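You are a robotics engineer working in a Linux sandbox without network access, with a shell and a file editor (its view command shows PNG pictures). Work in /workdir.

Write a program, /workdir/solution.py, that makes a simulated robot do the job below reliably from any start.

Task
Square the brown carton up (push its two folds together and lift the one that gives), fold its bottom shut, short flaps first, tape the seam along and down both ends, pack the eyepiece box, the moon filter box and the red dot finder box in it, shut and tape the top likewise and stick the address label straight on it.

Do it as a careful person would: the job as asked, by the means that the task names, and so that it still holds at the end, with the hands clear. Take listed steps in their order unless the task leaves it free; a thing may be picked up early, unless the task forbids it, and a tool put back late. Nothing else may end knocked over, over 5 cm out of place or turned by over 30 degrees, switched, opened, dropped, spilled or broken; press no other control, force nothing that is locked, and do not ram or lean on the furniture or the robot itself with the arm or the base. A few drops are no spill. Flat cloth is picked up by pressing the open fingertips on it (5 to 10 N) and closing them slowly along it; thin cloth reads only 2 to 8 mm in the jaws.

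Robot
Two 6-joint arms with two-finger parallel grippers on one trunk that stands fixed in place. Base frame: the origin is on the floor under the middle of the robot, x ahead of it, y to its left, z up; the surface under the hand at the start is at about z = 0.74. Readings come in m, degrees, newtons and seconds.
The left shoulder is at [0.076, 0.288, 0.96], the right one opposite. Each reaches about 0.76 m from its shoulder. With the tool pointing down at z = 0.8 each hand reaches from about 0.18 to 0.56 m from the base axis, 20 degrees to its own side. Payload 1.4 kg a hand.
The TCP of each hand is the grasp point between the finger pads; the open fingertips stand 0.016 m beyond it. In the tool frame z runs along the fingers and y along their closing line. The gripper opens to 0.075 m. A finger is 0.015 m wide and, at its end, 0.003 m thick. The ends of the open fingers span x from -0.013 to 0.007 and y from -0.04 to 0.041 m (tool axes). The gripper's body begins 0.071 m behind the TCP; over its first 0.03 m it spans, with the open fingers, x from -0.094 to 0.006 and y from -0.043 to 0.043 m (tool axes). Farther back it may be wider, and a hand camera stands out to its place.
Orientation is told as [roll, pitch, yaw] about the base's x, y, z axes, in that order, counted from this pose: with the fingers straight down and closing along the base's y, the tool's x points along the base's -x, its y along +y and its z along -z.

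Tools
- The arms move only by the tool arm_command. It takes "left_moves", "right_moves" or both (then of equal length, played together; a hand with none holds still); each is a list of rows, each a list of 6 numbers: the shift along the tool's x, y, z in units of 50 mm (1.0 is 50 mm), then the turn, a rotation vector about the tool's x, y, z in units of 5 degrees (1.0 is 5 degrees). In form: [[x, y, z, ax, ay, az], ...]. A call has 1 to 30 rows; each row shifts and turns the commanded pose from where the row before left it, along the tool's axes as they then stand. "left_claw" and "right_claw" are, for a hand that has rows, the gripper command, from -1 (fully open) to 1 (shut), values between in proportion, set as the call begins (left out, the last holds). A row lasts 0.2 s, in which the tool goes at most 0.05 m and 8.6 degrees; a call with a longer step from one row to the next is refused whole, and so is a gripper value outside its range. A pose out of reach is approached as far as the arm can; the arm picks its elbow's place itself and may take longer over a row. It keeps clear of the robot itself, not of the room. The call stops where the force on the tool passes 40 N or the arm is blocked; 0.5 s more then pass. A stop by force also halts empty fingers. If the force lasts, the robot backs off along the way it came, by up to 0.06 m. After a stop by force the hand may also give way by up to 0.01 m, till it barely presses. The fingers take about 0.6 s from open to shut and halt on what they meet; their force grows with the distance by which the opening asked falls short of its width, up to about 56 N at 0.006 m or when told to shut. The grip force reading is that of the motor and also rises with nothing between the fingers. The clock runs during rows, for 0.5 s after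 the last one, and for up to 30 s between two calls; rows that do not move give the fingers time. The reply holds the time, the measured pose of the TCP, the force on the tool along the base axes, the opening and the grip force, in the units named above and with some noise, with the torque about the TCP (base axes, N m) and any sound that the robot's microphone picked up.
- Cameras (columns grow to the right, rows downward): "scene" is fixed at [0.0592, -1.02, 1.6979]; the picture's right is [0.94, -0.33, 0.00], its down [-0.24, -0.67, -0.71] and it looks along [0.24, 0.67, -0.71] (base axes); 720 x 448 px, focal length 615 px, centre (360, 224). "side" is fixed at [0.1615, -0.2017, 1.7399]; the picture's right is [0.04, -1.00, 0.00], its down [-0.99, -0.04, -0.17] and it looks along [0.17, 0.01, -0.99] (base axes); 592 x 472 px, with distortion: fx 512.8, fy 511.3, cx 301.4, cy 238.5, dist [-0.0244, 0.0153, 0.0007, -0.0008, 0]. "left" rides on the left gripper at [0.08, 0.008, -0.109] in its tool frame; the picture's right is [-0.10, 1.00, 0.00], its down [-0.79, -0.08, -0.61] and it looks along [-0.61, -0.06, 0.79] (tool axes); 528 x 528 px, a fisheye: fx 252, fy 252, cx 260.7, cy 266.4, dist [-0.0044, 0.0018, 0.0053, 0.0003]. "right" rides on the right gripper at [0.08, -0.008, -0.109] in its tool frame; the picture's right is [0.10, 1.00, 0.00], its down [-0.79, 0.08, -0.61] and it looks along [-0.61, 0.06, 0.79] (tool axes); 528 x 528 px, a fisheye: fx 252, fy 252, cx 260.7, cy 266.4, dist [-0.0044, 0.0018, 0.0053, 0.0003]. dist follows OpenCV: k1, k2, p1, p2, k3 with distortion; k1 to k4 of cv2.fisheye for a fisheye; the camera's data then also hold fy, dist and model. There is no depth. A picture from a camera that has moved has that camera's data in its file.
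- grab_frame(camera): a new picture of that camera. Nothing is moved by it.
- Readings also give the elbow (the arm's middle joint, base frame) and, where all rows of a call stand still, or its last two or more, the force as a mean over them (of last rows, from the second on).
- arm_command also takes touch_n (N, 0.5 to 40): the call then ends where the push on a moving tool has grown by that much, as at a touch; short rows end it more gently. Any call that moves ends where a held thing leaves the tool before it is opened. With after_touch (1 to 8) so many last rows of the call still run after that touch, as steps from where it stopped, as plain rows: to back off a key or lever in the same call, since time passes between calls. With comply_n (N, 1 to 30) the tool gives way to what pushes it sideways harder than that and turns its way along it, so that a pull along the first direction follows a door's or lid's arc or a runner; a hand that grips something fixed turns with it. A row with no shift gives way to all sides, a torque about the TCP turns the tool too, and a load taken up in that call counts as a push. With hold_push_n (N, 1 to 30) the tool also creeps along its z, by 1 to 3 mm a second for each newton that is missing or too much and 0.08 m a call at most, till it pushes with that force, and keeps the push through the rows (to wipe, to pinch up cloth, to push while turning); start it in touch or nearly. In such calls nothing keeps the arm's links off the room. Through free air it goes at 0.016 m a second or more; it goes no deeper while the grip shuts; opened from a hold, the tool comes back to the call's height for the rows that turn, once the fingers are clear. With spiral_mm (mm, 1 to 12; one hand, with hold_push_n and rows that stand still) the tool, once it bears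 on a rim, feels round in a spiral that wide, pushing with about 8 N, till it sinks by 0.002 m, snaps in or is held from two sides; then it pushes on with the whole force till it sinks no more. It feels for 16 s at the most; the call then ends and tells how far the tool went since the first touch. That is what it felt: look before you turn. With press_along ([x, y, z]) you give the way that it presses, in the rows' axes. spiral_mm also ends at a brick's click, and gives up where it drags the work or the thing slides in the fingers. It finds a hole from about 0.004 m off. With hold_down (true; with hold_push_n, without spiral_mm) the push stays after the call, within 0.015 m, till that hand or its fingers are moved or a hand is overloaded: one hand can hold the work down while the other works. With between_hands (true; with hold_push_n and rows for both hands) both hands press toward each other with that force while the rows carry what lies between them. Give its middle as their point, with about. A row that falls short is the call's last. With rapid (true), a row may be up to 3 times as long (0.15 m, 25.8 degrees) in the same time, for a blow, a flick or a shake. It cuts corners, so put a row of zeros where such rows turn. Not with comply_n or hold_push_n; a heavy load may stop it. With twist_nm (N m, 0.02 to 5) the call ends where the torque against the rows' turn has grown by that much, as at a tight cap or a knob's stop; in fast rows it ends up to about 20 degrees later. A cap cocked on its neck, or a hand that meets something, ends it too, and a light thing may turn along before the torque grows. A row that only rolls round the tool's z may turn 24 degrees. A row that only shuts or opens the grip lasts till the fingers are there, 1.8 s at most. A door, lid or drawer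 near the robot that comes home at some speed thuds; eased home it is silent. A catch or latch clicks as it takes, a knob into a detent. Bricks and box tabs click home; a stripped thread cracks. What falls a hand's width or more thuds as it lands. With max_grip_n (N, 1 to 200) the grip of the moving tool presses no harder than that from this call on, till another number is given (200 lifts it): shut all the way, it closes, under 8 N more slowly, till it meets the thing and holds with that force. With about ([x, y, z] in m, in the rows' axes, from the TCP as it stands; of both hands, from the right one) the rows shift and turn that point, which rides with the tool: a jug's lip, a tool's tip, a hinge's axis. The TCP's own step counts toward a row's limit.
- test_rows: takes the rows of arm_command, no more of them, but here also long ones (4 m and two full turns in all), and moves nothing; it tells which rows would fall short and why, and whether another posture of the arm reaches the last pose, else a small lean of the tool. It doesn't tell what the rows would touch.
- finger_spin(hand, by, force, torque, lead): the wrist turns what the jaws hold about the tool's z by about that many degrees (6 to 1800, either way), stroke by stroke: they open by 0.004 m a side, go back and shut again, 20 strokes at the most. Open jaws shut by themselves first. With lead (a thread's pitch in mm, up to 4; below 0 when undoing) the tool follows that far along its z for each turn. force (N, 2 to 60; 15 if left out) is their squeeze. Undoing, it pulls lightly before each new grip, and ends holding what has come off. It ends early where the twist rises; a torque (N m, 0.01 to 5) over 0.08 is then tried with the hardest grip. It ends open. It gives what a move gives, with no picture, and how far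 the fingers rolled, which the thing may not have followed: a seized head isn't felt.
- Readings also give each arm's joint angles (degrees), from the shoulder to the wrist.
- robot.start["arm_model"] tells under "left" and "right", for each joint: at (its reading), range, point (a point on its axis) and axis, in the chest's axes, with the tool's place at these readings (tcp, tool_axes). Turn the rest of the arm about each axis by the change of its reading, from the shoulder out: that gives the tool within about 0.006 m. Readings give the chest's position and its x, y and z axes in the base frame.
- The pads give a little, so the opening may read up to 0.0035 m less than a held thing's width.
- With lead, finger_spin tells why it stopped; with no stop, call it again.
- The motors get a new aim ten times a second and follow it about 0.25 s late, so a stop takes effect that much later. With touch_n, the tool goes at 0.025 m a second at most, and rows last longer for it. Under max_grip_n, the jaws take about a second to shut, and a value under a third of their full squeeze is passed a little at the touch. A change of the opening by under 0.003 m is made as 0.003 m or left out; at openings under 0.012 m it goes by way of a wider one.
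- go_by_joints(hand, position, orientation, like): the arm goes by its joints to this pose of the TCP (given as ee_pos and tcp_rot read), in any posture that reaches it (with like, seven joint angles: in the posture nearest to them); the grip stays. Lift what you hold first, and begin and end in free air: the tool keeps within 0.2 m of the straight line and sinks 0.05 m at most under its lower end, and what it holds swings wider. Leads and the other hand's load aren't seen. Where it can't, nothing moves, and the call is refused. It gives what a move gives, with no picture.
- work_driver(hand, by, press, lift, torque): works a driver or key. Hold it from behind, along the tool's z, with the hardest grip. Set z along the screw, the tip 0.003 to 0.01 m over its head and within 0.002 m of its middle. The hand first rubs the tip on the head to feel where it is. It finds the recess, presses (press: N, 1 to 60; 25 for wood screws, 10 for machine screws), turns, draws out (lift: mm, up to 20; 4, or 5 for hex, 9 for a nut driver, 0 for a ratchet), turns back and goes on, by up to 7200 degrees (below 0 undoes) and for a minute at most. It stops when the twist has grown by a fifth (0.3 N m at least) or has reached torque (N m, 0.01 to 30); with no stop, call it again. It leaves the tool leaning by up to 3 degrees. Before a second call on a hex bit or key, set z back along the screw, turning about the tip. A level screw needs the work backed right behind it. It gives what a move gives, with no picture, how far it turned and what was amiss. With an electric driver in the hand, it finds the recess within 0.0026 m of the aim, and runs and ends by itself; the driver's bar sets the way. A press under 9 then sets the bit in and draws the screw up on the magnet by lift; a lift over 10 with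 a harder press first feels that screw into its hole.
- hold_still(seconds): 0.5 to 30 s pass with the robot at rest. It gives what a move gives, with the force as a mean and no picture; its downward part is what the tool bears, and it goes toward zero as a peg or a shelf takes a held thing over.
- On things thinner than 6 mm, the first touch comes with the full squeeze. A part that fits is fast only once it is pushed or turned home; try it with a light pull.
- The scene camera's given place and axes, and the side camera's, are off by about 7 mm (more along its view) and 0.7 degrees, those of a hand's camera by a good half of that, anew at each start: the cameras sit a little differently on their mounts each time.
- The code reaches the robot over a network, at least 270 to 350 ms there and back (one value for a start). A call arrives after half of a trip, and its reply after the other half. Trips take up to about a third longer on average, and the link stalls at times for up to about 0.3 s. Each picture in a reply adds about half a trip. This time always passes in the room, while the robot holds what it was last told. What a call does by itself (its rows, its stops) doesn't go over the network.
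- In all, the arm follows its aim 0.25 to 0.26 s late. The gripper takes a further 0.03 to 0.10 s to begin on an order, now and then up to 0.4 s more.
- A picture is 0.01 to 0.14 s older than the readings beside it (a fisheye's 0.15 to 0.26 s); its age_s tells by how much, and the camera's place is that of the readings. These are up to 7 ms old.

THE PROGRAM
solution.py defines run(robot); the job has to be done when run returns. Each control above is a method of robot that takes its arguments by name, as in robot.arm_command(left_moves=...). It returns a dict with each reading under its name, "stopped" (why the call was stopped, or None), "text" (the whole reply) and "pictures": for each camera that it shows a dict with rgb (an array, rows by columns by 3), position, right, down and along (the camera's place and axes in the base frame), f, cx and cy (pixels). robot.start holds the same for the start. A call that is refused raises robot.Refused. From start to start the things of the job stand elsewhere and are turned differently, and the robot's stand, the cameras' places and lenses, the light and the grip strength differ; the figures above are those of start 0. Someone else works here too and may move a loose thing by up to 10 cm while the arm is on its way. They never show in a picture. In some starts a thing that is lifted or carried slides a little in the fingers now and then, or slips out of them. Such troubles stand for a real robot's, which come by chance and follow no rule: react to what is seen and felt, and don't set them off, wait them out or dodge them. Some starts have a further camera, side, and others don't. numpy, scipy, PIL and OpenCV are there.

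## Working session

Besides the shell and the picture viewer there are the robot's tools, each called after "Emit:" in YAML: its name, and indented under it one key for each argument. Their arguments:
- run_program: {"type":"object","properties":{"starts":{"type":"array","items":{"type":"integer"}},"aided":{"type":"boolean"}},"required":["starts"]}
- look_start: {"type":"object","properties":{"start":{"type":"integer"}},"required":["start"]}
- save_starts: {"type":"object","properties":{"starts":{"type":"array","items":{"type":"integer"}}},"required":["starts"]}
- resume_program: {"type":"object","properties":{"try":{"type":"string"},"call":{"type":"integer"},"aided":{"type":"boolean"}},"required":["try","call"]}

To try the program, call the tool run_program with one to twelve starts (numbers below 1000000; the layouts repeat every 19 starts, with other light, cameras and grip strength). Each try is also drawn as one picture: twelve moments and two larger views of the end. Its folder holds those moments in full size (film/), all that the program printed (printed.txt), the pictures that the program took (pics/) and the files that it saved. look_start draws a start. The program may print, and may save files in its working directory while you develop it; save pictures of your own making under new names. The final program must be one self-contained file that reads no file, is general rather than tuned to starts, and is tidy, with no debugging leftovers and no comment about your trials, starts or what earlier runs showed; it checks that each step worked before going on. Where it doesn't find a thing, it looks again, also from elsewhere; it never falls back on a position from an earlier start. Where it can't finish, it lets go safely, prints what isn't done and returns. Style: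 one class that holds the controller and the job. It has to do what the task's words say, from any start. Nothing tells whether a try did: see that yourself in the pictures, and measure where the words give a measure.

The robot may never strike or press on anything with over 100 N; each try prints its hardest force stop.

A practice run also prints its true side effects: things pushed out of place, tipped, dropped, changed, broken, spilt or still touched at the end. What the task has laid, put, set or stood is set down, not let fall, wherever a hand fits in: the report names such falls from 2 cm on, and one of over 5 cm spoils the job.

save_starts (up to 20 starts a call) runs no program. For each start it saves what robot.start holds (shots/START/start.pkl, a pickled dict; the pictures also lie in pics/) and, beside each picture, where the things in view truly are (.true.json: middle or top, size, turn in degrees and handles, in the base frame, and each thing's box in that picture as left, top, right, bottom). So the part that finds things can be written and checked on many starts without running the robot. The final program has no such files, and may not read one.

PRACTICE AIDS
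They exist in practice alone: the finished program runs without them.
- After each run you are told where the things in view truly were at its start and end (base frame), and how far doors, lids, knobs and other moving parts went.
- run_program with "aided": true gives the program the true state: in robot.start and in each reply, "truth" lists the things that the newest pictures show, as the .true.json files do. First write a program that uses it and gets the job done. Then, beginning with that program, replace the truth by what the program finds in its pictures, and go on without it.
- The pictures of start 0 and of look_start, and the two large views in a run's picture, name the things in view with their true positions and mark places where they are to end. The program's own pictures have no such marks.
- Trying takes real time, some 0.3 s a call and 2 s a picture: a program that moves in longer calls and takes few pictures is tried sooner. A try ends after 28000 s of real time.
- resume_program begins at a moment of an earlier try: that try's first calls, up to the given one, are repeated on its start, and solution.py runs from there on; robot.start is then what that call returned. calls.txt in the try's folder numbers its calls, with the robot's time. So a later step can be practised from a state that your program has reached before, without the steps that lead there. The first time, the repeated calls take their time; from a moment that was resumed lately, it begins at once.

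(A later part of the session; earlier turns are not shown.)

```bash
cd /workdir && sed -n 270,325p src/g_job.py; cat tools/ed.py; cat dev/devjob.py; cat tools/dry.sh
```

```text
        above, around = reach.steps[:2]
        self.begin(reach)
        self.settle({reach: above})
        if not self.stayed(name, hand):
            raise Unfinished(f"the {name} is no longer where it was")
        self.follow({reach: [around._replace(point=around.point + 0.012 * Z)]}, STEADY)
        self.settle({reach: around})
        arm = self.arm(hand)
        if abs(self.grip(reach.hand.set(width, in_tool(self.things[name], arm.tcp, arm.axes), weight), force) - width) > 0.007:
            self.grip(reach.hand)
            self.follow({reach: [above]}, STEADY)
            raise Unfinished(f"the fingers missed the {name}")
        self.load = Load(name, hand, self.things.pop(name), reach.hand.width)
        self.follow({reach: [above]}, 0.06)

    def set_down(self, reach, opening):
        """Lowers the load from the last step of the reach, which is just above its place, and lets go."""
        holding, last = reach.hand, reach.steps[-1]
        self.hands[holding.name] = holding.set(holding.width, holding.held)
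        self.follow({reach: [last._replace(point=last.point - HOVER * Z)]})
        self.grip(holding.set(opening))
        self.things[self.load.name], self.load = holding.held.posed(last.point - HOVER * Z, last.twist).changed([4, 5], 0), None
        self.follow({reach: reach.steps[::-1]}, 0.12)

    def put(self, target):
        reach = placing(self.hands[self.load.hand], [raised(target, 0.06), raised(target, HOVER)])
        self.begin(reach)
        self.settle({reach: reach.steps[0]})
        self.carry_on([reach], 1, speed=STEADY)
        self.set_down(reach, self.load.opening)

    def park(self, *names):
        self.begin(*self.best_way([[waiting(self.hands[name]) for name in names]], (), len(names) == 1))

    # ------------------------------------------------------------ packing

    def stowing_cost(self, name, carton, side, grip):
        box, boxes = Thing(solid, ZERO, shape=GOODS[name][0]), self.boxes(name, "carton") + carton.boxes
        holding = self.hands[LEFT].set(box.state[6] + 0.006, in_tool(box, *box_grip(box, *grip)))
        return self.rated(stowing(holding, carton, side, *STOWAGE[name]), lambda reach: plan([reach], boxes), 8)[0]

    def box_ways(self, boxes, costs):
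        """Ways to take a box, given in one or more poses, with each of the grips, whose further costs are given."""
        for (grip, cost), flip in itertools.product(costs.items(), (0, 180)):
            reach = taking(self.hands[LEFT].set(boxes[0].state[6] + 0.012), [box.changed(3, box.yaw + flip) for box in boxes],
                           box_grip(boxes[0], *grip))
            reach.dislike += cost
            yield reach

    def taking_cost(self, name, boxes, costs, carton):
        return min(plan([way], self.boxes(name, "carton") + carton.boxes) for way in self.box_ways(boxes, costs))

    def packing_place(self):
        """A place for the open carton where the left hand can reach its floor and, if possible, the goods beside it."""
        station, options = flaps_at(self.station(RESTING), range(4, 8), 90), []
        for x, y, yaw in itertools.product(np.arange(0.3, 0.53, 0.02), np.arange(-0.21, 0.02, 0.02), range(105, 156, 10)):
"""helpers for editing src: swap(file, 'def name', new_text) replaces one def/class block"""
import re
def swap(f,head,new):
    p=path(f); L=open(p).read().split('\n')
    idx=[i for i,l in enumerate(L) if l.strip().startswith(head+'(') or l.strip().startswith(head+':')]; assert len(idx)==1,(head,idx)
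    i=idx[0]; ind=len(L[i])-len(L[i].lstrip()); j=i+1
    while j<len(L) and (not L[j].strip() or len(L[j])-len(L[j].lstrip())>ind): j+=1
    while not L[j-1].strip(): j-=1
    while L[i-1].strip().startswith('@'): i-=1
    if not new.strip():
        while j<len(L) and not L[j].strip(): j+=1
    L[i:j]=new.strip('\n').split('\n') if new.strip() else []
    open(p,'w').write('\n'.join(L))
def sub(f,a,b,n=1):
    p=path(f); s=open(p).read(); assert s.count(a)>=1 and (n!=1 or s.count(a)==1),(a,s.count(a)); open(p,'w').write(s.replace(a,b))
def add(f,new): open(path(f),'a').write(new)
def path(f):
    import glob
    return '/workdir/'+f if '/' in f else glob.glob('/workdir/src/'+f+'*')[0]
"""Development wrapper: logging, saved views, checkpoints."""
import sys, os, pickle, time, json
sys.path.insert(0,'/workdir/dev')
from job import *
np.set_printoptions(precision=3,suppress=True,linewidth=200)
def mm(v,k=1000): return ','.join(f'{x*k:.0f}' for x in np.ravel(v))
class Dev(Job):
    def __init__(s,robot):
        s.fake=type(robot).__name__=='Fake'; s.n=0; s.T={}; s.last={}; s.t0=time.process_time(); s.w0=time.time(); s.stage=None; s.scores=[]
        s.resumed=robot.start.get('time',1)>0.01 and os.path.exists('/workdir/dev/resume.txt')
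        if s.resumed:
            tr,n=open('/workdir/dev/resume.txt').read().split(); s.__dict__.update(pickle.load(open(f'/workdir/runs/{tr}/state{n}.pkl','rb'))); s.robot=robot; s.last={}
            s.fake=type(robot).__name__=='Fake'; s.t0=time.process_time(); s.w0=time.time()
            if 'left_ee_pos' in robot.start: s.reading=robot.start
            s.__dict__.setdefault('load',None)
        else: super().__init__(robot)
        s.absorb(s.reading); s.changes()
    def absorb(s,r):
        s.seen=[]
        for t in r.get('truth') or []: k=t['name'].replace('brown carton ',''); s.T[k]=t; s.seen.append(k)
    def call(s,control,**k):
        r=super().call(control,**k); s.n+=1; s.absorb(r)
        if not s.fake:
            with open('log.pkl','ab') as f: pickle.dump((s.n,control,dict(s.aim),{k:v for k,v in r.items() if k!='pictures'}),f)
            if control=='arm_command':
                s.note(s.state(),False)
                for l in r['text'].split('\n'):
                    if not l.startswith(('time','left_','right_','chest','left joints allow','right joints allow','stops so far')): s.note('     > '+l[:200],'rip' not in l)
        return r
    def note(s,txt,show=True):
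        if show and (s.fake or txt.startswith(('UNFIN','CRASH','  label'))): print(txt)
        if not s.fake:
            with open('trace.txt','a') as f: f.write(txt+'\n')
    def caller(s):
        f=sys._getframe(1); o=[]
        while f: o.append(f.f_code.co_name); f=f.f_back
        return [n for n in o if n not in('caller','state','call','move','follow','carry_on','<genexpr>','withdraw','begin','<dictcomp>')][0][:6]
    def state(s):
        o=f'[{s.n}] {s.reading["time"]:.0f} {s.caller()}'
        for h in HANDS:
            a=s.arm(h); e=forward(h,s.read_joints(h)).tcp-forward(h,s.aim[h]).tcp
            o+=f' |{h[0]} {mm(a.tcp)} e{mm(e)} F{mm(s.reading[h+"_force"],1)} w{s.reading[h+"_grip_width"]*1000:.0f}'
        for h in HANDS:
            H=s.hands[h].held; nm=H and (H.parts is gun_parts and 'red tape gun' or H.colour is None and 'address label' or [k for k,v in GOODS.items() if v[1]==H.colour][:1] and [k for k,v in GOODS.items() if v[1]==H.colour][0])
            if nm and nm in s.seen:
                a=s.arm(h); t=s.T[nm]; o+=' held '+mm((vec(*t['centre'])-a.tcp)@a.axes-H.centre)
                if 'handles' in t: o+=' hd '+mm((vec(*t['handles'][0])-a.tcp)@a.axes-H.centre-H.axes@vec(-.093,-.018,0))
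        return o+' '+s.changes()
    def changes(s):
        o=[]
        for k in s.seen:
            t=s.T[k]
            if k in('inside','back wall') or 'centre' not in t: continue
            v=(round(t['now']),) if 'now' in t else (*[round(x*1000) for x in t['centre']],round(t.get('yaw',0)),t.get('tilt',0))
            n='W' if k.endswith('wall') else (k[0]+k.split()[1][0].upper() if 'now' in t else {'brown carton':'C','red tape gun':'G'}.get(k,k[:5]))
            key=n if n=='W' else k
            if key not in s.last: s.last[key]=v
            if max(abs(a-b) for a,b in zip(v,s.last[key]))>1: o.append(n+'='+','.join(map(str,v))); s.last[key]=v
        return ' '.join(o)
    def view(s,camera):
        v=super().view(camera)
        if not s.fake:
            os.makedirs('my',exist_ok=True); p=dict(s.reading['pictures'][camera]); cv2.imwrite(f'my/{s.n:03d}_{camera}.png',p.pop('rgb')[...,::-1])
            pickle.dump((p,v.joints,v.readings,{k:s.T[k] for k in s.seen},s.things),open(f'my/{s.n:03d}_{camera}.pkl','wb'))
        return v
    def mark(s,stage):
        s.stage=stage; s.note(f'== {s.n} {stage} t={s.reading["time"]:.0f} cpu={time.process_time()-s.t0:.0f} wall={time.time()-s.w0:.0f}')
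        s.save()
    def save(s):
        if not s.fake: pickle.dump({k:({a:b for a,b in v.items() if a!='pictures'} if k=='reading' else v) for k,v in s.__dict__.items() if k not in('robot','located')},open(f'state{s.n}.pkl','wb'))
    def truth_carton(s):
        """centre, yaw and angles from the aided truth"""
        T=s.T; g=lambda k:vec(*T[k]['centre']); c=(g('brown carton')+g('back wall'))/2
        return c,T['brown carton']['yaw'],T['left wall']['now']
    def track(s,*g,**k):
        if s.fake:
            s.carton=g[0]; s.look(g[0].centre+.03*Z,k.get('sides',SIDES),k.get('away',.21)); return
        s.scores=[]
        try: return super().track(*g,**k)
        finally:
            try:
                c,yaw,W=s.truth_carton(); t=s.carton; fl={k[0]+k.split()[1][0].upper():round(v['now']) for k,v in s.T.items() if 'flap' in k and abs(v['now'])>4}
                s.note(f'  track {s.n} sc{mm(s.scores,100)} at {mm(t.centre)} y{t.yaw:.0f} err {mm(t.centre-c)} y{wrapped(t.yaw-yaw,180):.1f} W{t.state[6]:.0f}/{W:.0f} fl {mm(t.state[7:11],1)} {fl} guess {mm(t.centre-g[0].centre)} y{t.yaw-g[0].yaw:.0f}')
            except Exception as e: s.note(f'  track ? {e!r}')
            s.save()
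    def find(s,name,hand):
        if s.fake: s.look(s.things[name].centre,{hand:SIDES[hand]},.17); return
        try: super().find(name,hand)
        finally: s.cmp('find',name); s.save()
    def stayed(s,name,hand):
        if s.fake: return True
        r=super().stayed(name,hand); s.cmp(f'stayed {r}',name); return r
    def cmp(s,what,name):
        t=s.things[name]; T=s.T.get({'gun':'red tape gun','feeder':'address label'}.get(name,name))
        s.note(f'  {what} {s.n} {name[:4]} sc{s.located[1]*100:.0f} at {mm(t.centre)} y{t.yaw:.0f}'+(f' err {mm(t.centre-T["centre"])} y{wrapped(t.yaw-T["yaw"],180):.1f}' if T else ''))
    def grip(s,hand,*a):
        r=super().grip(hand,*a)
        if s.fake and hand.held: s.reading[hand.name+'_grip_width']=r=hand.width
        return r
    def check_hold(s):
        if not s.fake: super().check_hold()
    def find_carton(s,*a):
        r=super().find_carton(*a); s.scores.append(r[1]); return r
    def sight(s,views):
        t=super().sight(views); loc=t.locate
        def locate(*a,**k): r=loc(*a,**k); s.located=r; return r
        t.locate=locate; return t
    def taped(s):
        if s.fake: s.track(s.carton); return True
        red=Sight.redder; L=[]
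        def spy(*a): L.append(red(*a)); return 1
        Sight.redder=spy; c=s.carton
        try: super().taped()
        finally: Sight.redder=red
        s.note('  taped '+mm(L,100)); return min(L)>.13
    def shows_label(s,label,sight):
        if s.fake: return False
        r=super().shows_label(label,sight); s.note(f'  shows {r}'); return r
    def check_label(s):
        if s.fake: return
        try: super().check_label()
        finally:
            t=s.T['address label'] if 'address label' in s.T else None; l,sc=s.located
            s.note(f'  label sc{sc:.2f} skew {wrapped(l.yaw-s.carton.yaw-90,180):.1f} at {mm((l.centre-s.carton.centre)@s.carton.axes)}'+(f' true skew {wrapped(t["yaw"]-s.T["brown carton"]["yaw"]-90,180):.1f} z{mm(t["foot_top_z"])}' if t else ''))
    def survey(s):
        if s.fake: s.things.update(pickle.load(open('/workdir/dev/layouts.pkl','rb'))[s.robot.n%19]); return
        try: super().survey()
        finally:
            o='  survey'
            for k,n in(('eyepiece box',)*2,('gun','red tape gun'),('feeder','address label')):
                if n in s.T and k in s.things: o+=f' {k[:3]} {mm(s.things[k].centre[:2]-s.T[n]["centre"][:2])} y{wrapped(s.things[k].yaw-s.T[n]["yaw"],180):.0f}'
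            if 'carton' in s.things: o+=f' car {mm((s.carton.centre-s.truth_carton()[0])[:2])} sign {mm(s.things["sign"].centre[:2])}'
            s.note(o)
    def begin(s,*reaches,rest=0):
        if not rest:
            d=lambda r:'-' if r.axes is None else f'{r.hand.name[0]}{r.cost:.1f}/t{np.degrees(np.arccos(-r.axes[2,2])):.0f}a{np.degrees(np.arctan2(-r.axes[1,2],-r.axes[0,2])):.0f}c{np.degrees(np.arctan2(r.axes[1,0],r.axes[0,0])):.0f}'
            s.note(f'  {s.n} {s.caller()} '+' '.join(map(d,reaches)),99>max(r.cost for r in reaches)>(4 if s.fake else 7))
        super().begin(*reaches,rest=rest)
    def follow(s,steps,*a,**k):
        if s.fake: steps={r:[x._replace(force=ZERO) for x in (p[:1] if s.caller()=='push_f' and len(p)==2 else p)] for r,p in steps.items()}
        return super().follow(steps,*a,**k)
    def go(s,first=None,last=99):
        """steps by index, from the one after the saved stage"""
        S=s.steps(); first=(s.stage+1 if isinstance(s.stage,int) else 0) if first is None else first
        for i in range(first,min(last+1,len(S))):
            try:
                if not s.do(*S[i]): s.note(f'UNFINISHED {i} {S[i][0]}'); return False
            except Exception as e:
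                import traceback; s.note(traceback.format_exc(),False); s.note(f'CRASH {i}: {e!r} at '+' < '.join(f'{f.name}:{f.lineno}' for f in traceback.extract_tb(e.__traceback__)[::-1][:4])); return False
            s.mark(i)
        return True
    def let_go(s):
        e=sys.exc_info()[1]; s.note(f'  let go at {s.n}',False)
        if not s.fake: print('   at',s.n)
        if s.fake: raise KeyError('dry')
        super().let_go()
    def swing(s,cartons,pivot):
        s.note(f'  swing to {mm(cartons[-1].centre)} y{cartons[-1].yaw:.0f}'); super().swing(cartons,pivot)
    def bend(s,ways,seconds):
        ang=Fold.angle
        def spy(f,p):
            a=ang(f,p)
            if not s.fake: s.note(f'[{s.n}]   est {a:.0f} eff {f.effort:.1f} bias {mm(f.bias@f.carton.boxes[f.flap].axes)}',False)
            return a
        Fold.angle=spy
        try: super().bend(ways,seconds)
        finally: Fold.angle=ang
    def round_edge(s,gun,first,last,way,nudge):
        try: super().round_edge(gun,first,last,way,nudge)
        finally: s.note(f'  edge {s.n} miss {mm((s.where(gun,gun.steps[last-1])-gun.steps[last-1].point)@s.carton.axes)} bias {mm(gun.bias@s.carton.axes)}',False)
    def fix(s,i,v): s.carton=s.carton.changed(i,v)
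#!/bin/sh
# dry.sh LAYOUTS_A LAYOUTS_B STEPS [width]
cd /workdir; python dev/dryrun.py $1 $3 > /tmp/o1 2>&1 &
python dev/dryrun.py $2 $3 > /tmp/o2 2>&1; wait
cat /tmp/o1 /tmp/o2 | grep -v "^==" | tr '\n' ' ' | sed -E 's/LAYOUT/\n/g; s/  */ /g; s#/t[0-9]+a-?[0-9]+c-?[0-9]+##g; s/ [0-9]+ ([a-z_]{3,6}) ([lr][0-9i])/ \1 \2/g' | cut -c1-${4:-300}
```

```bash
cd /workdir && cat src/c_vision.py
```

```text
# ---------------------------------------------------------------- pictures

COLOURS = {"blue": (200, 245, 0.35), "green": (100, 170, 0.3), "orange": (16, 29, 0.7), "red": (-15, 14, 0.5)}
FAINT_EDGE = 0.025
ON_TABLE = vec(0.01, 0.01, 0, 5)


def sample(image, pixels):
    flat = np.float32(pixels).reshape(-1, 2)
    grid = np.vstack([flat, np.zeros((-len(flat) % 512 + 512, 2), np.float32)]).reshape(-1, 512, 2)
    values = cv2.remap(image, grid, None, cv2.INTER_LINEAR).reshape(-1, *image.shape[2:])
    return values[:len(flat)].reshape(pixels.shape[:-1] + image.shape[2:])


def blur(image, sigma):
    return cv2.GaussianBlur(image, (0, 0), sigma)


def gradients(image):
    return [cv2.Sobel(image, -1, dx, 1 - dx, ksize=3, scale=1 / 8).reshape(*image.shape[:2], -1) for dx in (1, 0)]


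class View:
    """A picture and its camera, whose true pose differs from the given one by a shift and a rotation vector."""

    def __init__(self, name, picture, joints):
        self.name, self.rgb, self.joints = name, picture["rgb"], joints
        self.fisheye = picture.get("model") == "fisheye"
        self.lens = vec(*picture.get("dist", [0] * 5))
        self.focus = vec(picture["f"], picture.get("fy", picture["f"]))
        self.middle = vec(picture["cx"], picture["cy"])
        self.given_eye = vec(*picture["position"])
        self.given_axes = Rotation.from_matrix(np.column_stack([picture[k] for k in ("right", "down", "along")]))
        self.error = np.zeros(6)
        self.gradient = gradients(blur(np.log(np.float32(self.rgb) + 15), 0.7))
        self.hsv = cv2.cvtColor(blur(np.float32(self.rgb) / 255, 0.7), cv2.COLOR_RGB2HSV)
        self.free, self.fields = None, {}

    @property
    def eye(self):
        return self.given_eye + self.error[:3]

    @property
    def axes(self):
        return (Rotation.from_rotvec(self.error[3:]) * self.given_axes).as_matrix()

    def nudged(self, step):
        other = copy.copy(self)
        other.error = self.error + step
        return other

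    def project(self, points):
        x, y, z = np.moveaxis((points - self.eye.astype(points.dtype)) @ self.axes.astype(points.dtype), -1, 0)
        k = self.lens.astype(points.dtype)
        if self.fisheye:
            radius = np.hypot(x, y) + 1e-9
            angle = np.arctan2(radius, z)
            scale = angle * np.polyval([k[3], k[2], k[1], k[0], 1], angle * angle) / radius
            x, y = x * scale, y * scale
        else:
            x, y = x / np.maximum(z, 0.01), y / np.maximum(z, 0.01)
            square = np.minimum(x * x + y * y, 2)
            scale = np.polyval([k[4], k[1], k[0], 1], square) + 2 * k[2] * y + 2 * k[3] * x
            x, y = x * scale + k[3] * square, y * scale + k[2] * square
        return np.stack([x, y], -1) * self.focus + self.middle

    def rays(self, pixels):
        """Directions, in the camera's own axes, that fall on the pixels."""
        guess = (pixels - self.middle) / self.focus
        for _ in range(6):
            angle = norm(guess)[:, None] if self.fisheye else np.arctan(norm(guess))[:, None]
            rays = np.hstack([unit(guess) * np.sin(angle), np.cos(angle)])
            guess = guess + (pixels - self.project(self.eye + rays @ self.axes.T)) / self.focus
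        return rays

    def mask(self, centres, radii):
        """Marks the pixels that are neither outside the lens's circle nor covered by the spheres."""
        self.free = np.zeros(self.rgb.shape[:2], np.uint8)
        self.free[4:-4, 4:-4] = 1
        if self.fisheye:
            self.free[norm(np.moveaxis(np.indices(self.free.shape)[::-1], 0, -1) - self.middle) > 1.07 * self.focus[0]] = 0
        far = norm(centres - self.eye)
        shown = (far > radii + 0.025) & ((centres - self.eye) @ self.axes[:, 2] > 0.1 * far)
        for (u, v), size in zip(self.project(centres[shown]), radii[shown] / far[shown] * self.focus[0]):
            cv2.circle(self.free, (int(u), int(v)), int(1.1 * size + 7), 0, -1)

    def sees(self, points, boxes=()):
        seen = sample(self.free, self.project(points)) > 0
        seen[seen] = ~hidden(points[seen], self.eye, boxes)
        return seen

    def sees_edges(self, edges, boxes):
        facing = dot(edges[:, 2:], (self.eye - edges[:, 0])[:, None]).max(1) > 0
        facing[facing] = self.sees(edges[facing, 0], boxes)
        return facing

    def coloured(self, colour):
        hue, saturation, value = np.moveaxis(self.hsv, -1, 0)
        if colour == "white":
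            return np.float32((saturation < 0.27) & (value > 0.6 * np.percentile(value, 98)))
        low, high, least = COLOURS[colour]
        return np.float32(((hue - low) % 360 < high - low) & (saturation > least) & (value > 0.08))

    def crossings(self, points, ways):
        """Pixels of edge points and the directions across their edges."""
        pixels = self.project(points)
        return pixels, unit(self.project(points + 0.002 * ways) - pixels)[..., ::-1] * vec(1, -1)

    def edge_fit(self, points, ways, colour, sigma):
        """How well the picture's edges, smeared by sigma pixels, run through the points along their ways."""
        if (colour, sigma) not in self.fields:
            across, down = gradients(0.3 * blur(self.coloured(colour), 1)) if colour else self.gradient
            weight = self.free / ((across ** 2 + down ** 2).sum(2) + 2 * FAINT_EDGE ** 2)
            field = np.dstack([(across ** 2 - down ** 2).sum(2) * weight, 2 * (across * down).sum(2) * weight])
            self.fields[colour, sigma] = (blur(field, sigma) - blur(field, 3 * sigma)) * sigma
        pixels, normals = self.crossings(points, ways)
        field = sample(self.fields[colour, sigma], pixels)
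        nx, ny = normals[..., 0], normals[..., 1]
        return field[..., 0] * (nx * nx - ny * ny) + field[..., 1] * 2 * nx * ny

    def nearest_edges(self, pixels, normals, reach):
        """Offset along each normal to the likeliest edge within reach, and its strength from 0 to 1."""
        offsets = np.arange(-reach - 1, reach + 1.1, 0.5 if reach < 4 else 1.0)
        tangents = normals[:, ::-1] * vec(1, -1)
        spots = (pixels[:, None, None] + offsets[:, None, None] * normals[:, None, None]
                 + vec(-3, 0, 3)[:, None] * tangents[:, None, None])
        gx, gy = (sample(image, spots) for image in self.gradient)
        nx, ny = np.float32(normals.T)[..., None, None, None]
        steep = np.maximum(norm((gx * nx + gy * ny).mean(2)) - 0.7 * norm(gx * ny - gy * nx).mean(2), 0)
        steep *= sample(self.free, spots[:, :, 1])
        before, here, after = steep[:, :-2], steep[:, 1:-1], steep[:, 2:]
        strength = ((here >= before) & (here > after)) * here ** 2 / (here ** 2 + FAINT_EDGE ** 2)
        strength *= np.exp(-0.5 * (offsets[1:-1] / (0.6 * reach)) ** 2)
        vertex = 0.5 * (before - after) / np.minimum(before - 2 * here + after, -1e-9) * (offsets[1] - offsets[0])
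        best = np.arange(len(pixels)), strength.argmax(1)
        return offsets[1:-1][best[1]] + np.clip(vertex[best], -1, 1), strength[best]


class Calibration:
    """For each arm the joints' offsets and the camera's mounting error, then the fixed camera's error."""

    FIRST = {LEFT: 0, RIGHT: 12, "scene": 24}

    def __init__(self):
        arm = np.r_[np.radians([1.5, 3, 3, 3.5, 2, 3]), [0.003, 0.003, 0.004], np.radians([0.35] * 3)]
        self.mean = np.zeros(30)
        self.spread = np.diag(np.r_[arm, arm, [0.007] * 3, np.radians([0.6] * 3)] ** 2)
        for hand in HANDS:  # Amid the workspace the offsets turn the tool but hardly shift it.
            arm, effect = forward(hand, inverse(hand, vec(0.3, 0.15 * SIDE[hand], 0.93), TOOL_DOWN)), np.zeros((3, 30))
            effect[:, self.FIRST[hand]:][:, :6] = levers(arm, arm.tcp).T
            self.update(effect, np.zeros(3), 0.003 ** 2 * np.eye(3))

    def offsets(self, hand):
        return self.mean[self.FIRST[hand]:][:6]

    def effect(self, view):
        """How the view's error depends on the calibration."""
        rows, first = np.zeros((6, 30)), self.FIRST[view.name]
        if view.name in HANDS:
            arm = forward(view.name, view.joints)
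            rows[:, first:first + 6] = np.hstack([levers(arm, view.given_eye), arm.spindles]).T
            rows[:, first + 6:first + 12] = np.kron(np.eye(2), arm.axes)
        else:
            rows[:, first:] = np.eye(6)
        return rows

    def update(self, effect, observed, noise):
        gain = self.spread @ effect.T @ np.linalg.inv(effect @ self.spread @ effect.T + noise)
        self.mean = self.mean + gain @ (observed - effect @ self.mean)
        self.spread = self.spread - gain @ effect @ self.spread

    def learn_mounting(self, views):
        """Finds the open fingertips, which stay dark in all pictures of one hand's camera."""
        view = views[0].nudged(-views[0].error)
        arm = forward(view.name, view.joints)
        brightest = np.max([each.hsv[..., 2] for each in views], 0)
        mounting = self.effect(view) * (np.arange(30) % 12 >= 6)
        for side in (-1, 1):
            tip = arm.tcp + arm.axes @ vec(0.007, side * (OPEN / 2 + 0.0015), TIP)
            expected = view.project(tip)
            u, v = expected.astype(int) - 18
            patch = cv2.resize(brightest[v:v + 44, u:u + 36], None, fx=4, fy=4, interpolation=cv2.INTER_CUBIC)
            dark = patch < (np.percentile(patch, 10) + np.median(patch[:24])) / 2
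            labels = cv2.connectedComponents(np.uint8(dark))[1]
            rows, columns = np.nonzero(labels == np.argmax(np.bincount(labels[-1], dark[-1])))
            found = vec(u + columns[rows < rows.min() + 8].mean() / 4 - 0.4, v + rows.min() / 4 - 1)
            if norm(found - expected) < 17:
                slopes = np.column_stack([view.nudged(step).project(tip) - expected for step in 1e-5 * np.eye(6)]) / 1e-5
                self.update(slopes @ mounting, found - expected, 0.7 ** 2 * np.eye(2))


class Sight:
    """Pictures of one unchanged scene, and what is known about their cameras' errors."""

    def __init__(self, views, calibration):
        self.views = views
        self.effect = np.vstack([calibration.effect(view) for view in views])
        slack = [np.r_[[0.0015] * 3, [0.005] * 3] * (1 if view.name in HANDS else 0.2) for view in views]
        self.slack = np.diag(np.concatenate(slack) ** 2)
        self.certainty = np.linalg.inv(self.effect @ calibration.spread @ self.effect.T + self.slack)
        self.errors = self.effect @ calibration.mean
        self.views = self.with_errors(self.errors)

    def with_errors(self, errors):
        return [view.nudged(error - view.error) for view, error in zip(self.views, errors.reshape(-1, 6))]

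    def teach(self, calibration):
        calibration.update(self.effect, self.errors, self.slack)

    @staticmethod
    def solve(certainty, drift, slopes, misses, weights, scale):
        """One robust Gauss-Newton step; drift is how far the unknowns already are from their prior."""
        step = np.zeros(len(drift))
        for _ in range(4):
            weighted = slopes.T * (weights / (1 + ((misses - slopes @ step) / scale) ** 2) ** 2)
            total = weighted @ slopes + certainty
            step = np.linalg.solve(total, weighted @ misses - certainty @ drift)
        return step, total

    def tie(self):
        """Turns the views so that the rays to the same features meet."""
        finder, features, pairs = cv2.SIFT_create(900, contrastThreshold=0.015), [], []
        for view in self.views:
            points, looks = finder.detectAndCompute(cv2.cvtColor(view.rgb, cv2.COLOR_RGB2GRAY),
                                                    cv2.erode(view.free, np.ones((7, 7), np.uint8)))
            pixels = vec(*[point.pt for point in points]) - 0.25
            features.append((pixels, view.rays(pixels), np.sqrt(looks / looks.sum(1, keepdims=True))))
        for (i, a), (j, b) in itertools.combinations(enumerate(features), 2):
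            unlike = 1 - a[2] @ b[2].T
            match, two = unlike.argmin(1), np.partition(unlike, 1, axis=1)[:, :2]
            good = (two[:, 0] < 0.6 * two[:, 1]) & (unlike.argmin(0)[match] == np.arange(len(match)))
            good &= norm(a[0] - b[0][match]) > 5
            if good.any() and norm(self.views[i].eye - self.views[j].eye) > 0.05:
                pairs.append((i, j, a[1][good], b[1][match[good]]))

        def skew(first, second, first_rays, second_rays):
            base, a, b = unit(second.eye - first.eye), first_rays @ first.axes.T, second_rays @ second.axes.T
            return 250 * dot(np.cross(base, a), b) / np.sqrt(2 - (a @ base) ** 2 - (b @ base) ** 2)

        errors, steps = self.errors, 1e-6 * np.eye(6)
        for scale in (16, 10, 6, 3, 1.5, 1.5):
            views, slopes, misses, weights = self.with_errors(errors), [], [], []
            for i, j, *rays in pairs:
                miss = skew(views[i], views[j], *rays)
                slope = np.zeros((len(miss), len(views), 6))
                slope[:, i] = np.transpose([skew(views[i].nudged(step), views[j], *rays) - miss for step in steps])
                slope[:, j] = np.transpose([skew(views[i], views[j].nudged(step), *rays) - miss for step in steps])
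                slopes.append(slope.reshape(len(miss), -1) / 1e-6)
                misses.append(-miss)
                weights.append(np.full(len(miss), 1 / scale ** 2 / (1 + len(miss) / 20)))
            step, total = self.solve(self.certainty, errors - self.errors, np.vstack(slopes), np.concatenate(misses),
                                     np.concatenate(weights), scale)
            errors = errors + step
        self.errors, self.certainty, self.views = errors, total, self.with_errors(errors)

    def share(self, points, colour, boxes=()):
        """The share of the sightings of the points in which they have the colour."""
        seen = [sample(view.coloured(colour), view.project(points[view.sees(points, boxes)])) for view in self.views]
        return np.concatenate(seen + [[0]]).mean()

    def redder(self, points, beside, normal):
        """By how much all points of a face are redder than those beside them, in the view that shows that best."""
        contrasts = [0.0]
        for view in self.views:
            if unit(view.eye - points[0]) @ normal > 0.15 and view.sees(np.vstack([points, beside])).all():
                inner, outer = (np.log(sample(view.rgb, view.project(each)) + 10.0) @ vec(1, 0, -1) for each in (points, beside))
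                contrasts.append(inner.min() - np.median(outer))
        return max(contrasts)

    def spot(self, colour, radius, low, high):
        """The place within the bounds that has the colour, that far around, in the most views."""
        grid = np.mgrid[tuple(slice(a, b + 1e-6, 0.008) for a, b in zip(low, high))].reshape(3, -1).T
        votes, voters = 0, 0.5
        for view in self.views:
            pixels = view.project(grid)
            size = radius * view.focus[0] / np.clip(norm((vec(*low) + high) / 2 - view.eye), 0.3, 2)
            free = sample(view.free, pixels)
            votes, voters = votes + free * sample(blur(view.coloured(colour), 0.6 * size), pixels), voters + free
        return grid[np.argmax(votes / voters)]

    def scan(self, thing, index, values, others=()):
        """The thing with that one of the values in its state which fits the edges best."""
        def agreement(guess):
            edges, total = outline.of(guess), 0
            for view in self.views:
                seen = edges[view.sees_edges(edges, guess.boxes + list(others))]
                total += view.edge_fit(seen[:, 0], seen[:, 1], None, 2).sum()
            return total

        outline = Outline(thing, 0.012)
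        return max((thing.changed(index, value) for value in values), key=agreement)

    def search(self, thing, spans, others=(), count=3):
        """Likely places of the thing within (x, y, yaw) of where it is, each after its score."""
        size = max(norm(box.centre - thing.centre) + norm(box.half) for box in thing.boxes)
        edges = Outline(thing, np.clip(size / 8, 0.008, 0.05)).of(thing)
        shifts = [np.linspace(-span, span, 2 * int(span / 0.007) + 1) for span in spans[:2]]
        shifts = np.float32([(x, y, 0) for x, y in itertools.product(*shifts)])
        yaws = np.linspace(-spans[2], spans[2], 2 * int(np.radians(spans[2]) * size / 0.01) + 1)
        scores = np.zeros((len(yaws), len(shifts)))
        nearest = sorted(self.views, key=lambda view: -view.sees(edges[:, 0]).mean() / norm(thing.centre - view.eye))[:5]
        for row, yaw in zip(scores, yaws):
            twist, turned = turn(Z, yaw), thing.changed(3, thing.yaw + yaw)
            moved = edges @ twist.T
            moved[:, 0] += thing.centre - twist @ thing.centre
            for view in nearest:
                seen = np.float32(moved[view.sees_edges(moved, turned.boxes + list(others))])
                sigma = max(1.5, round(0.0045 * view.focus[0] / norm(thing.centre - view.eye)))
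                row += view.edge_fit(seen[:, 0] + shifts[:, None], seen[:, 1], thing.colour, sigma).sum(1)
        found = []
        for _ in range(count):
            i, j = np.unravel_index(scores.argmax(), scores.shape)
            found.append((scores[i, j], thing.changed(slice(4), np.r_[thing.centre + shifts[j], thing.yaw + yaws[i]])))
            scores[np.ix_(np.radians(abs(yaws - yaws[i])) * size < 0.02, norm(shifts - shifts[j]) < 0.015)] = -np.inf
        return found

    def fit(self, things, spreads, others=(), reaches=(6, 4, 3, 2), keep=False):
        """Fits things and cameras to the edges. Returns the things and how much of each one's outline was found."""
        outlines = [Outline(thing, 0.009) for thing in things]
        free = [np.flatnonzero(spread) for spread in spreads]
        firsts = np.cumsum([len(self.errors)] + [len(indices) for indices in free])
        prior = np.concatenate([self.errors] + [thing.state[indices] for thing, indices in zip(things, free)])
        certainty = np.diag(np.concatenate([0 * self.errors] + [vec(*s)[i] ** -2 for s, i in zip(spreads, free)]))
        certainty[:firsts[0], :firsts[0]] = self.certainty
        unknowns = prior
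        for reach in reaches:
            views = self.with_errors(unknowns[:firsts[0]])
            boxes = [box for thing in things for box in thing.boxes] + list(others)
            slopes, misses, weights, scores = [], [], [], []
            for thing, outline, indices, first in zip(things, outlines, free, firsts):
                edges, found = outline.of(thing), [[0] * 10]
                moved = [outline.of(thing.changed(i, thing.state[i] + 1e-5))[:, 0] for i in indices]
                for k, view in enumerate(views):
                    seen = view.sees_edges(edges, boxes)
                    if seen.sum() < 5:
                        continue
                    points = edges[seen, 0]
                    pixels, normals = view.crossings(points, edges[seen, 1])
                    miss, strength = view.nearest_edges(pixels, normals, reach)
                    slope = np.zeros((len(points), len(prior)))
                    for column, step in enumerate(1e-5 * np.eye(6), 6 * k):
                        slope[:, column] = dot(view.nudged(step).project(points) - pixels, normals) / 1e-5
                    for column, places in enumerate(moved, first):
                        slope[:, column] = dot(view.project(places[seen]) - pixels, normals) / 1e-5
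                    slopes.append(slope)
                    misses.append(miss)
                    weights.append(strength * 0.3)
                    found.append(strength)
                scores.append(np.concatenate(found).mean())
            if not slopes:
                return things, scores
            step, total = self.solve(certainty, unknowns - prior, np.vstack(slopes), np.concatenate(misses),
                                     np.concatenate(weights), reach / 2.5)
            unknowns = unknowns + step
            things = [thing.changed(i, unknowns[first:][:len(i)]) for thing, i, first in zip(things, free, firsts)]
        if keep:
            self.errors = unknowns[:firsts[0]]
            self.certainty = np.linalg.inv(np.linalg.inv(total)[:firsts[0], :firsts[0]])
            self.views = self.with_errors(self.errors)
        return things, scores

    def locate(self, guesses, spans, spread=ON_TABLE, others=(), count=3):
        """The best fit of a thing within (x, y, yaw) of one of the guesses, and its score."""
        likely = sorted((pair for guess in guesses for pair in self.search(guess, spans, others, count)), key=lambda pair: -pair[0])
        (best,), (score,) = max((self.fit([thing], [spread], others) for _, thing in likely[:count]), key=lambda fit: fit[1])
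        return best, score
```

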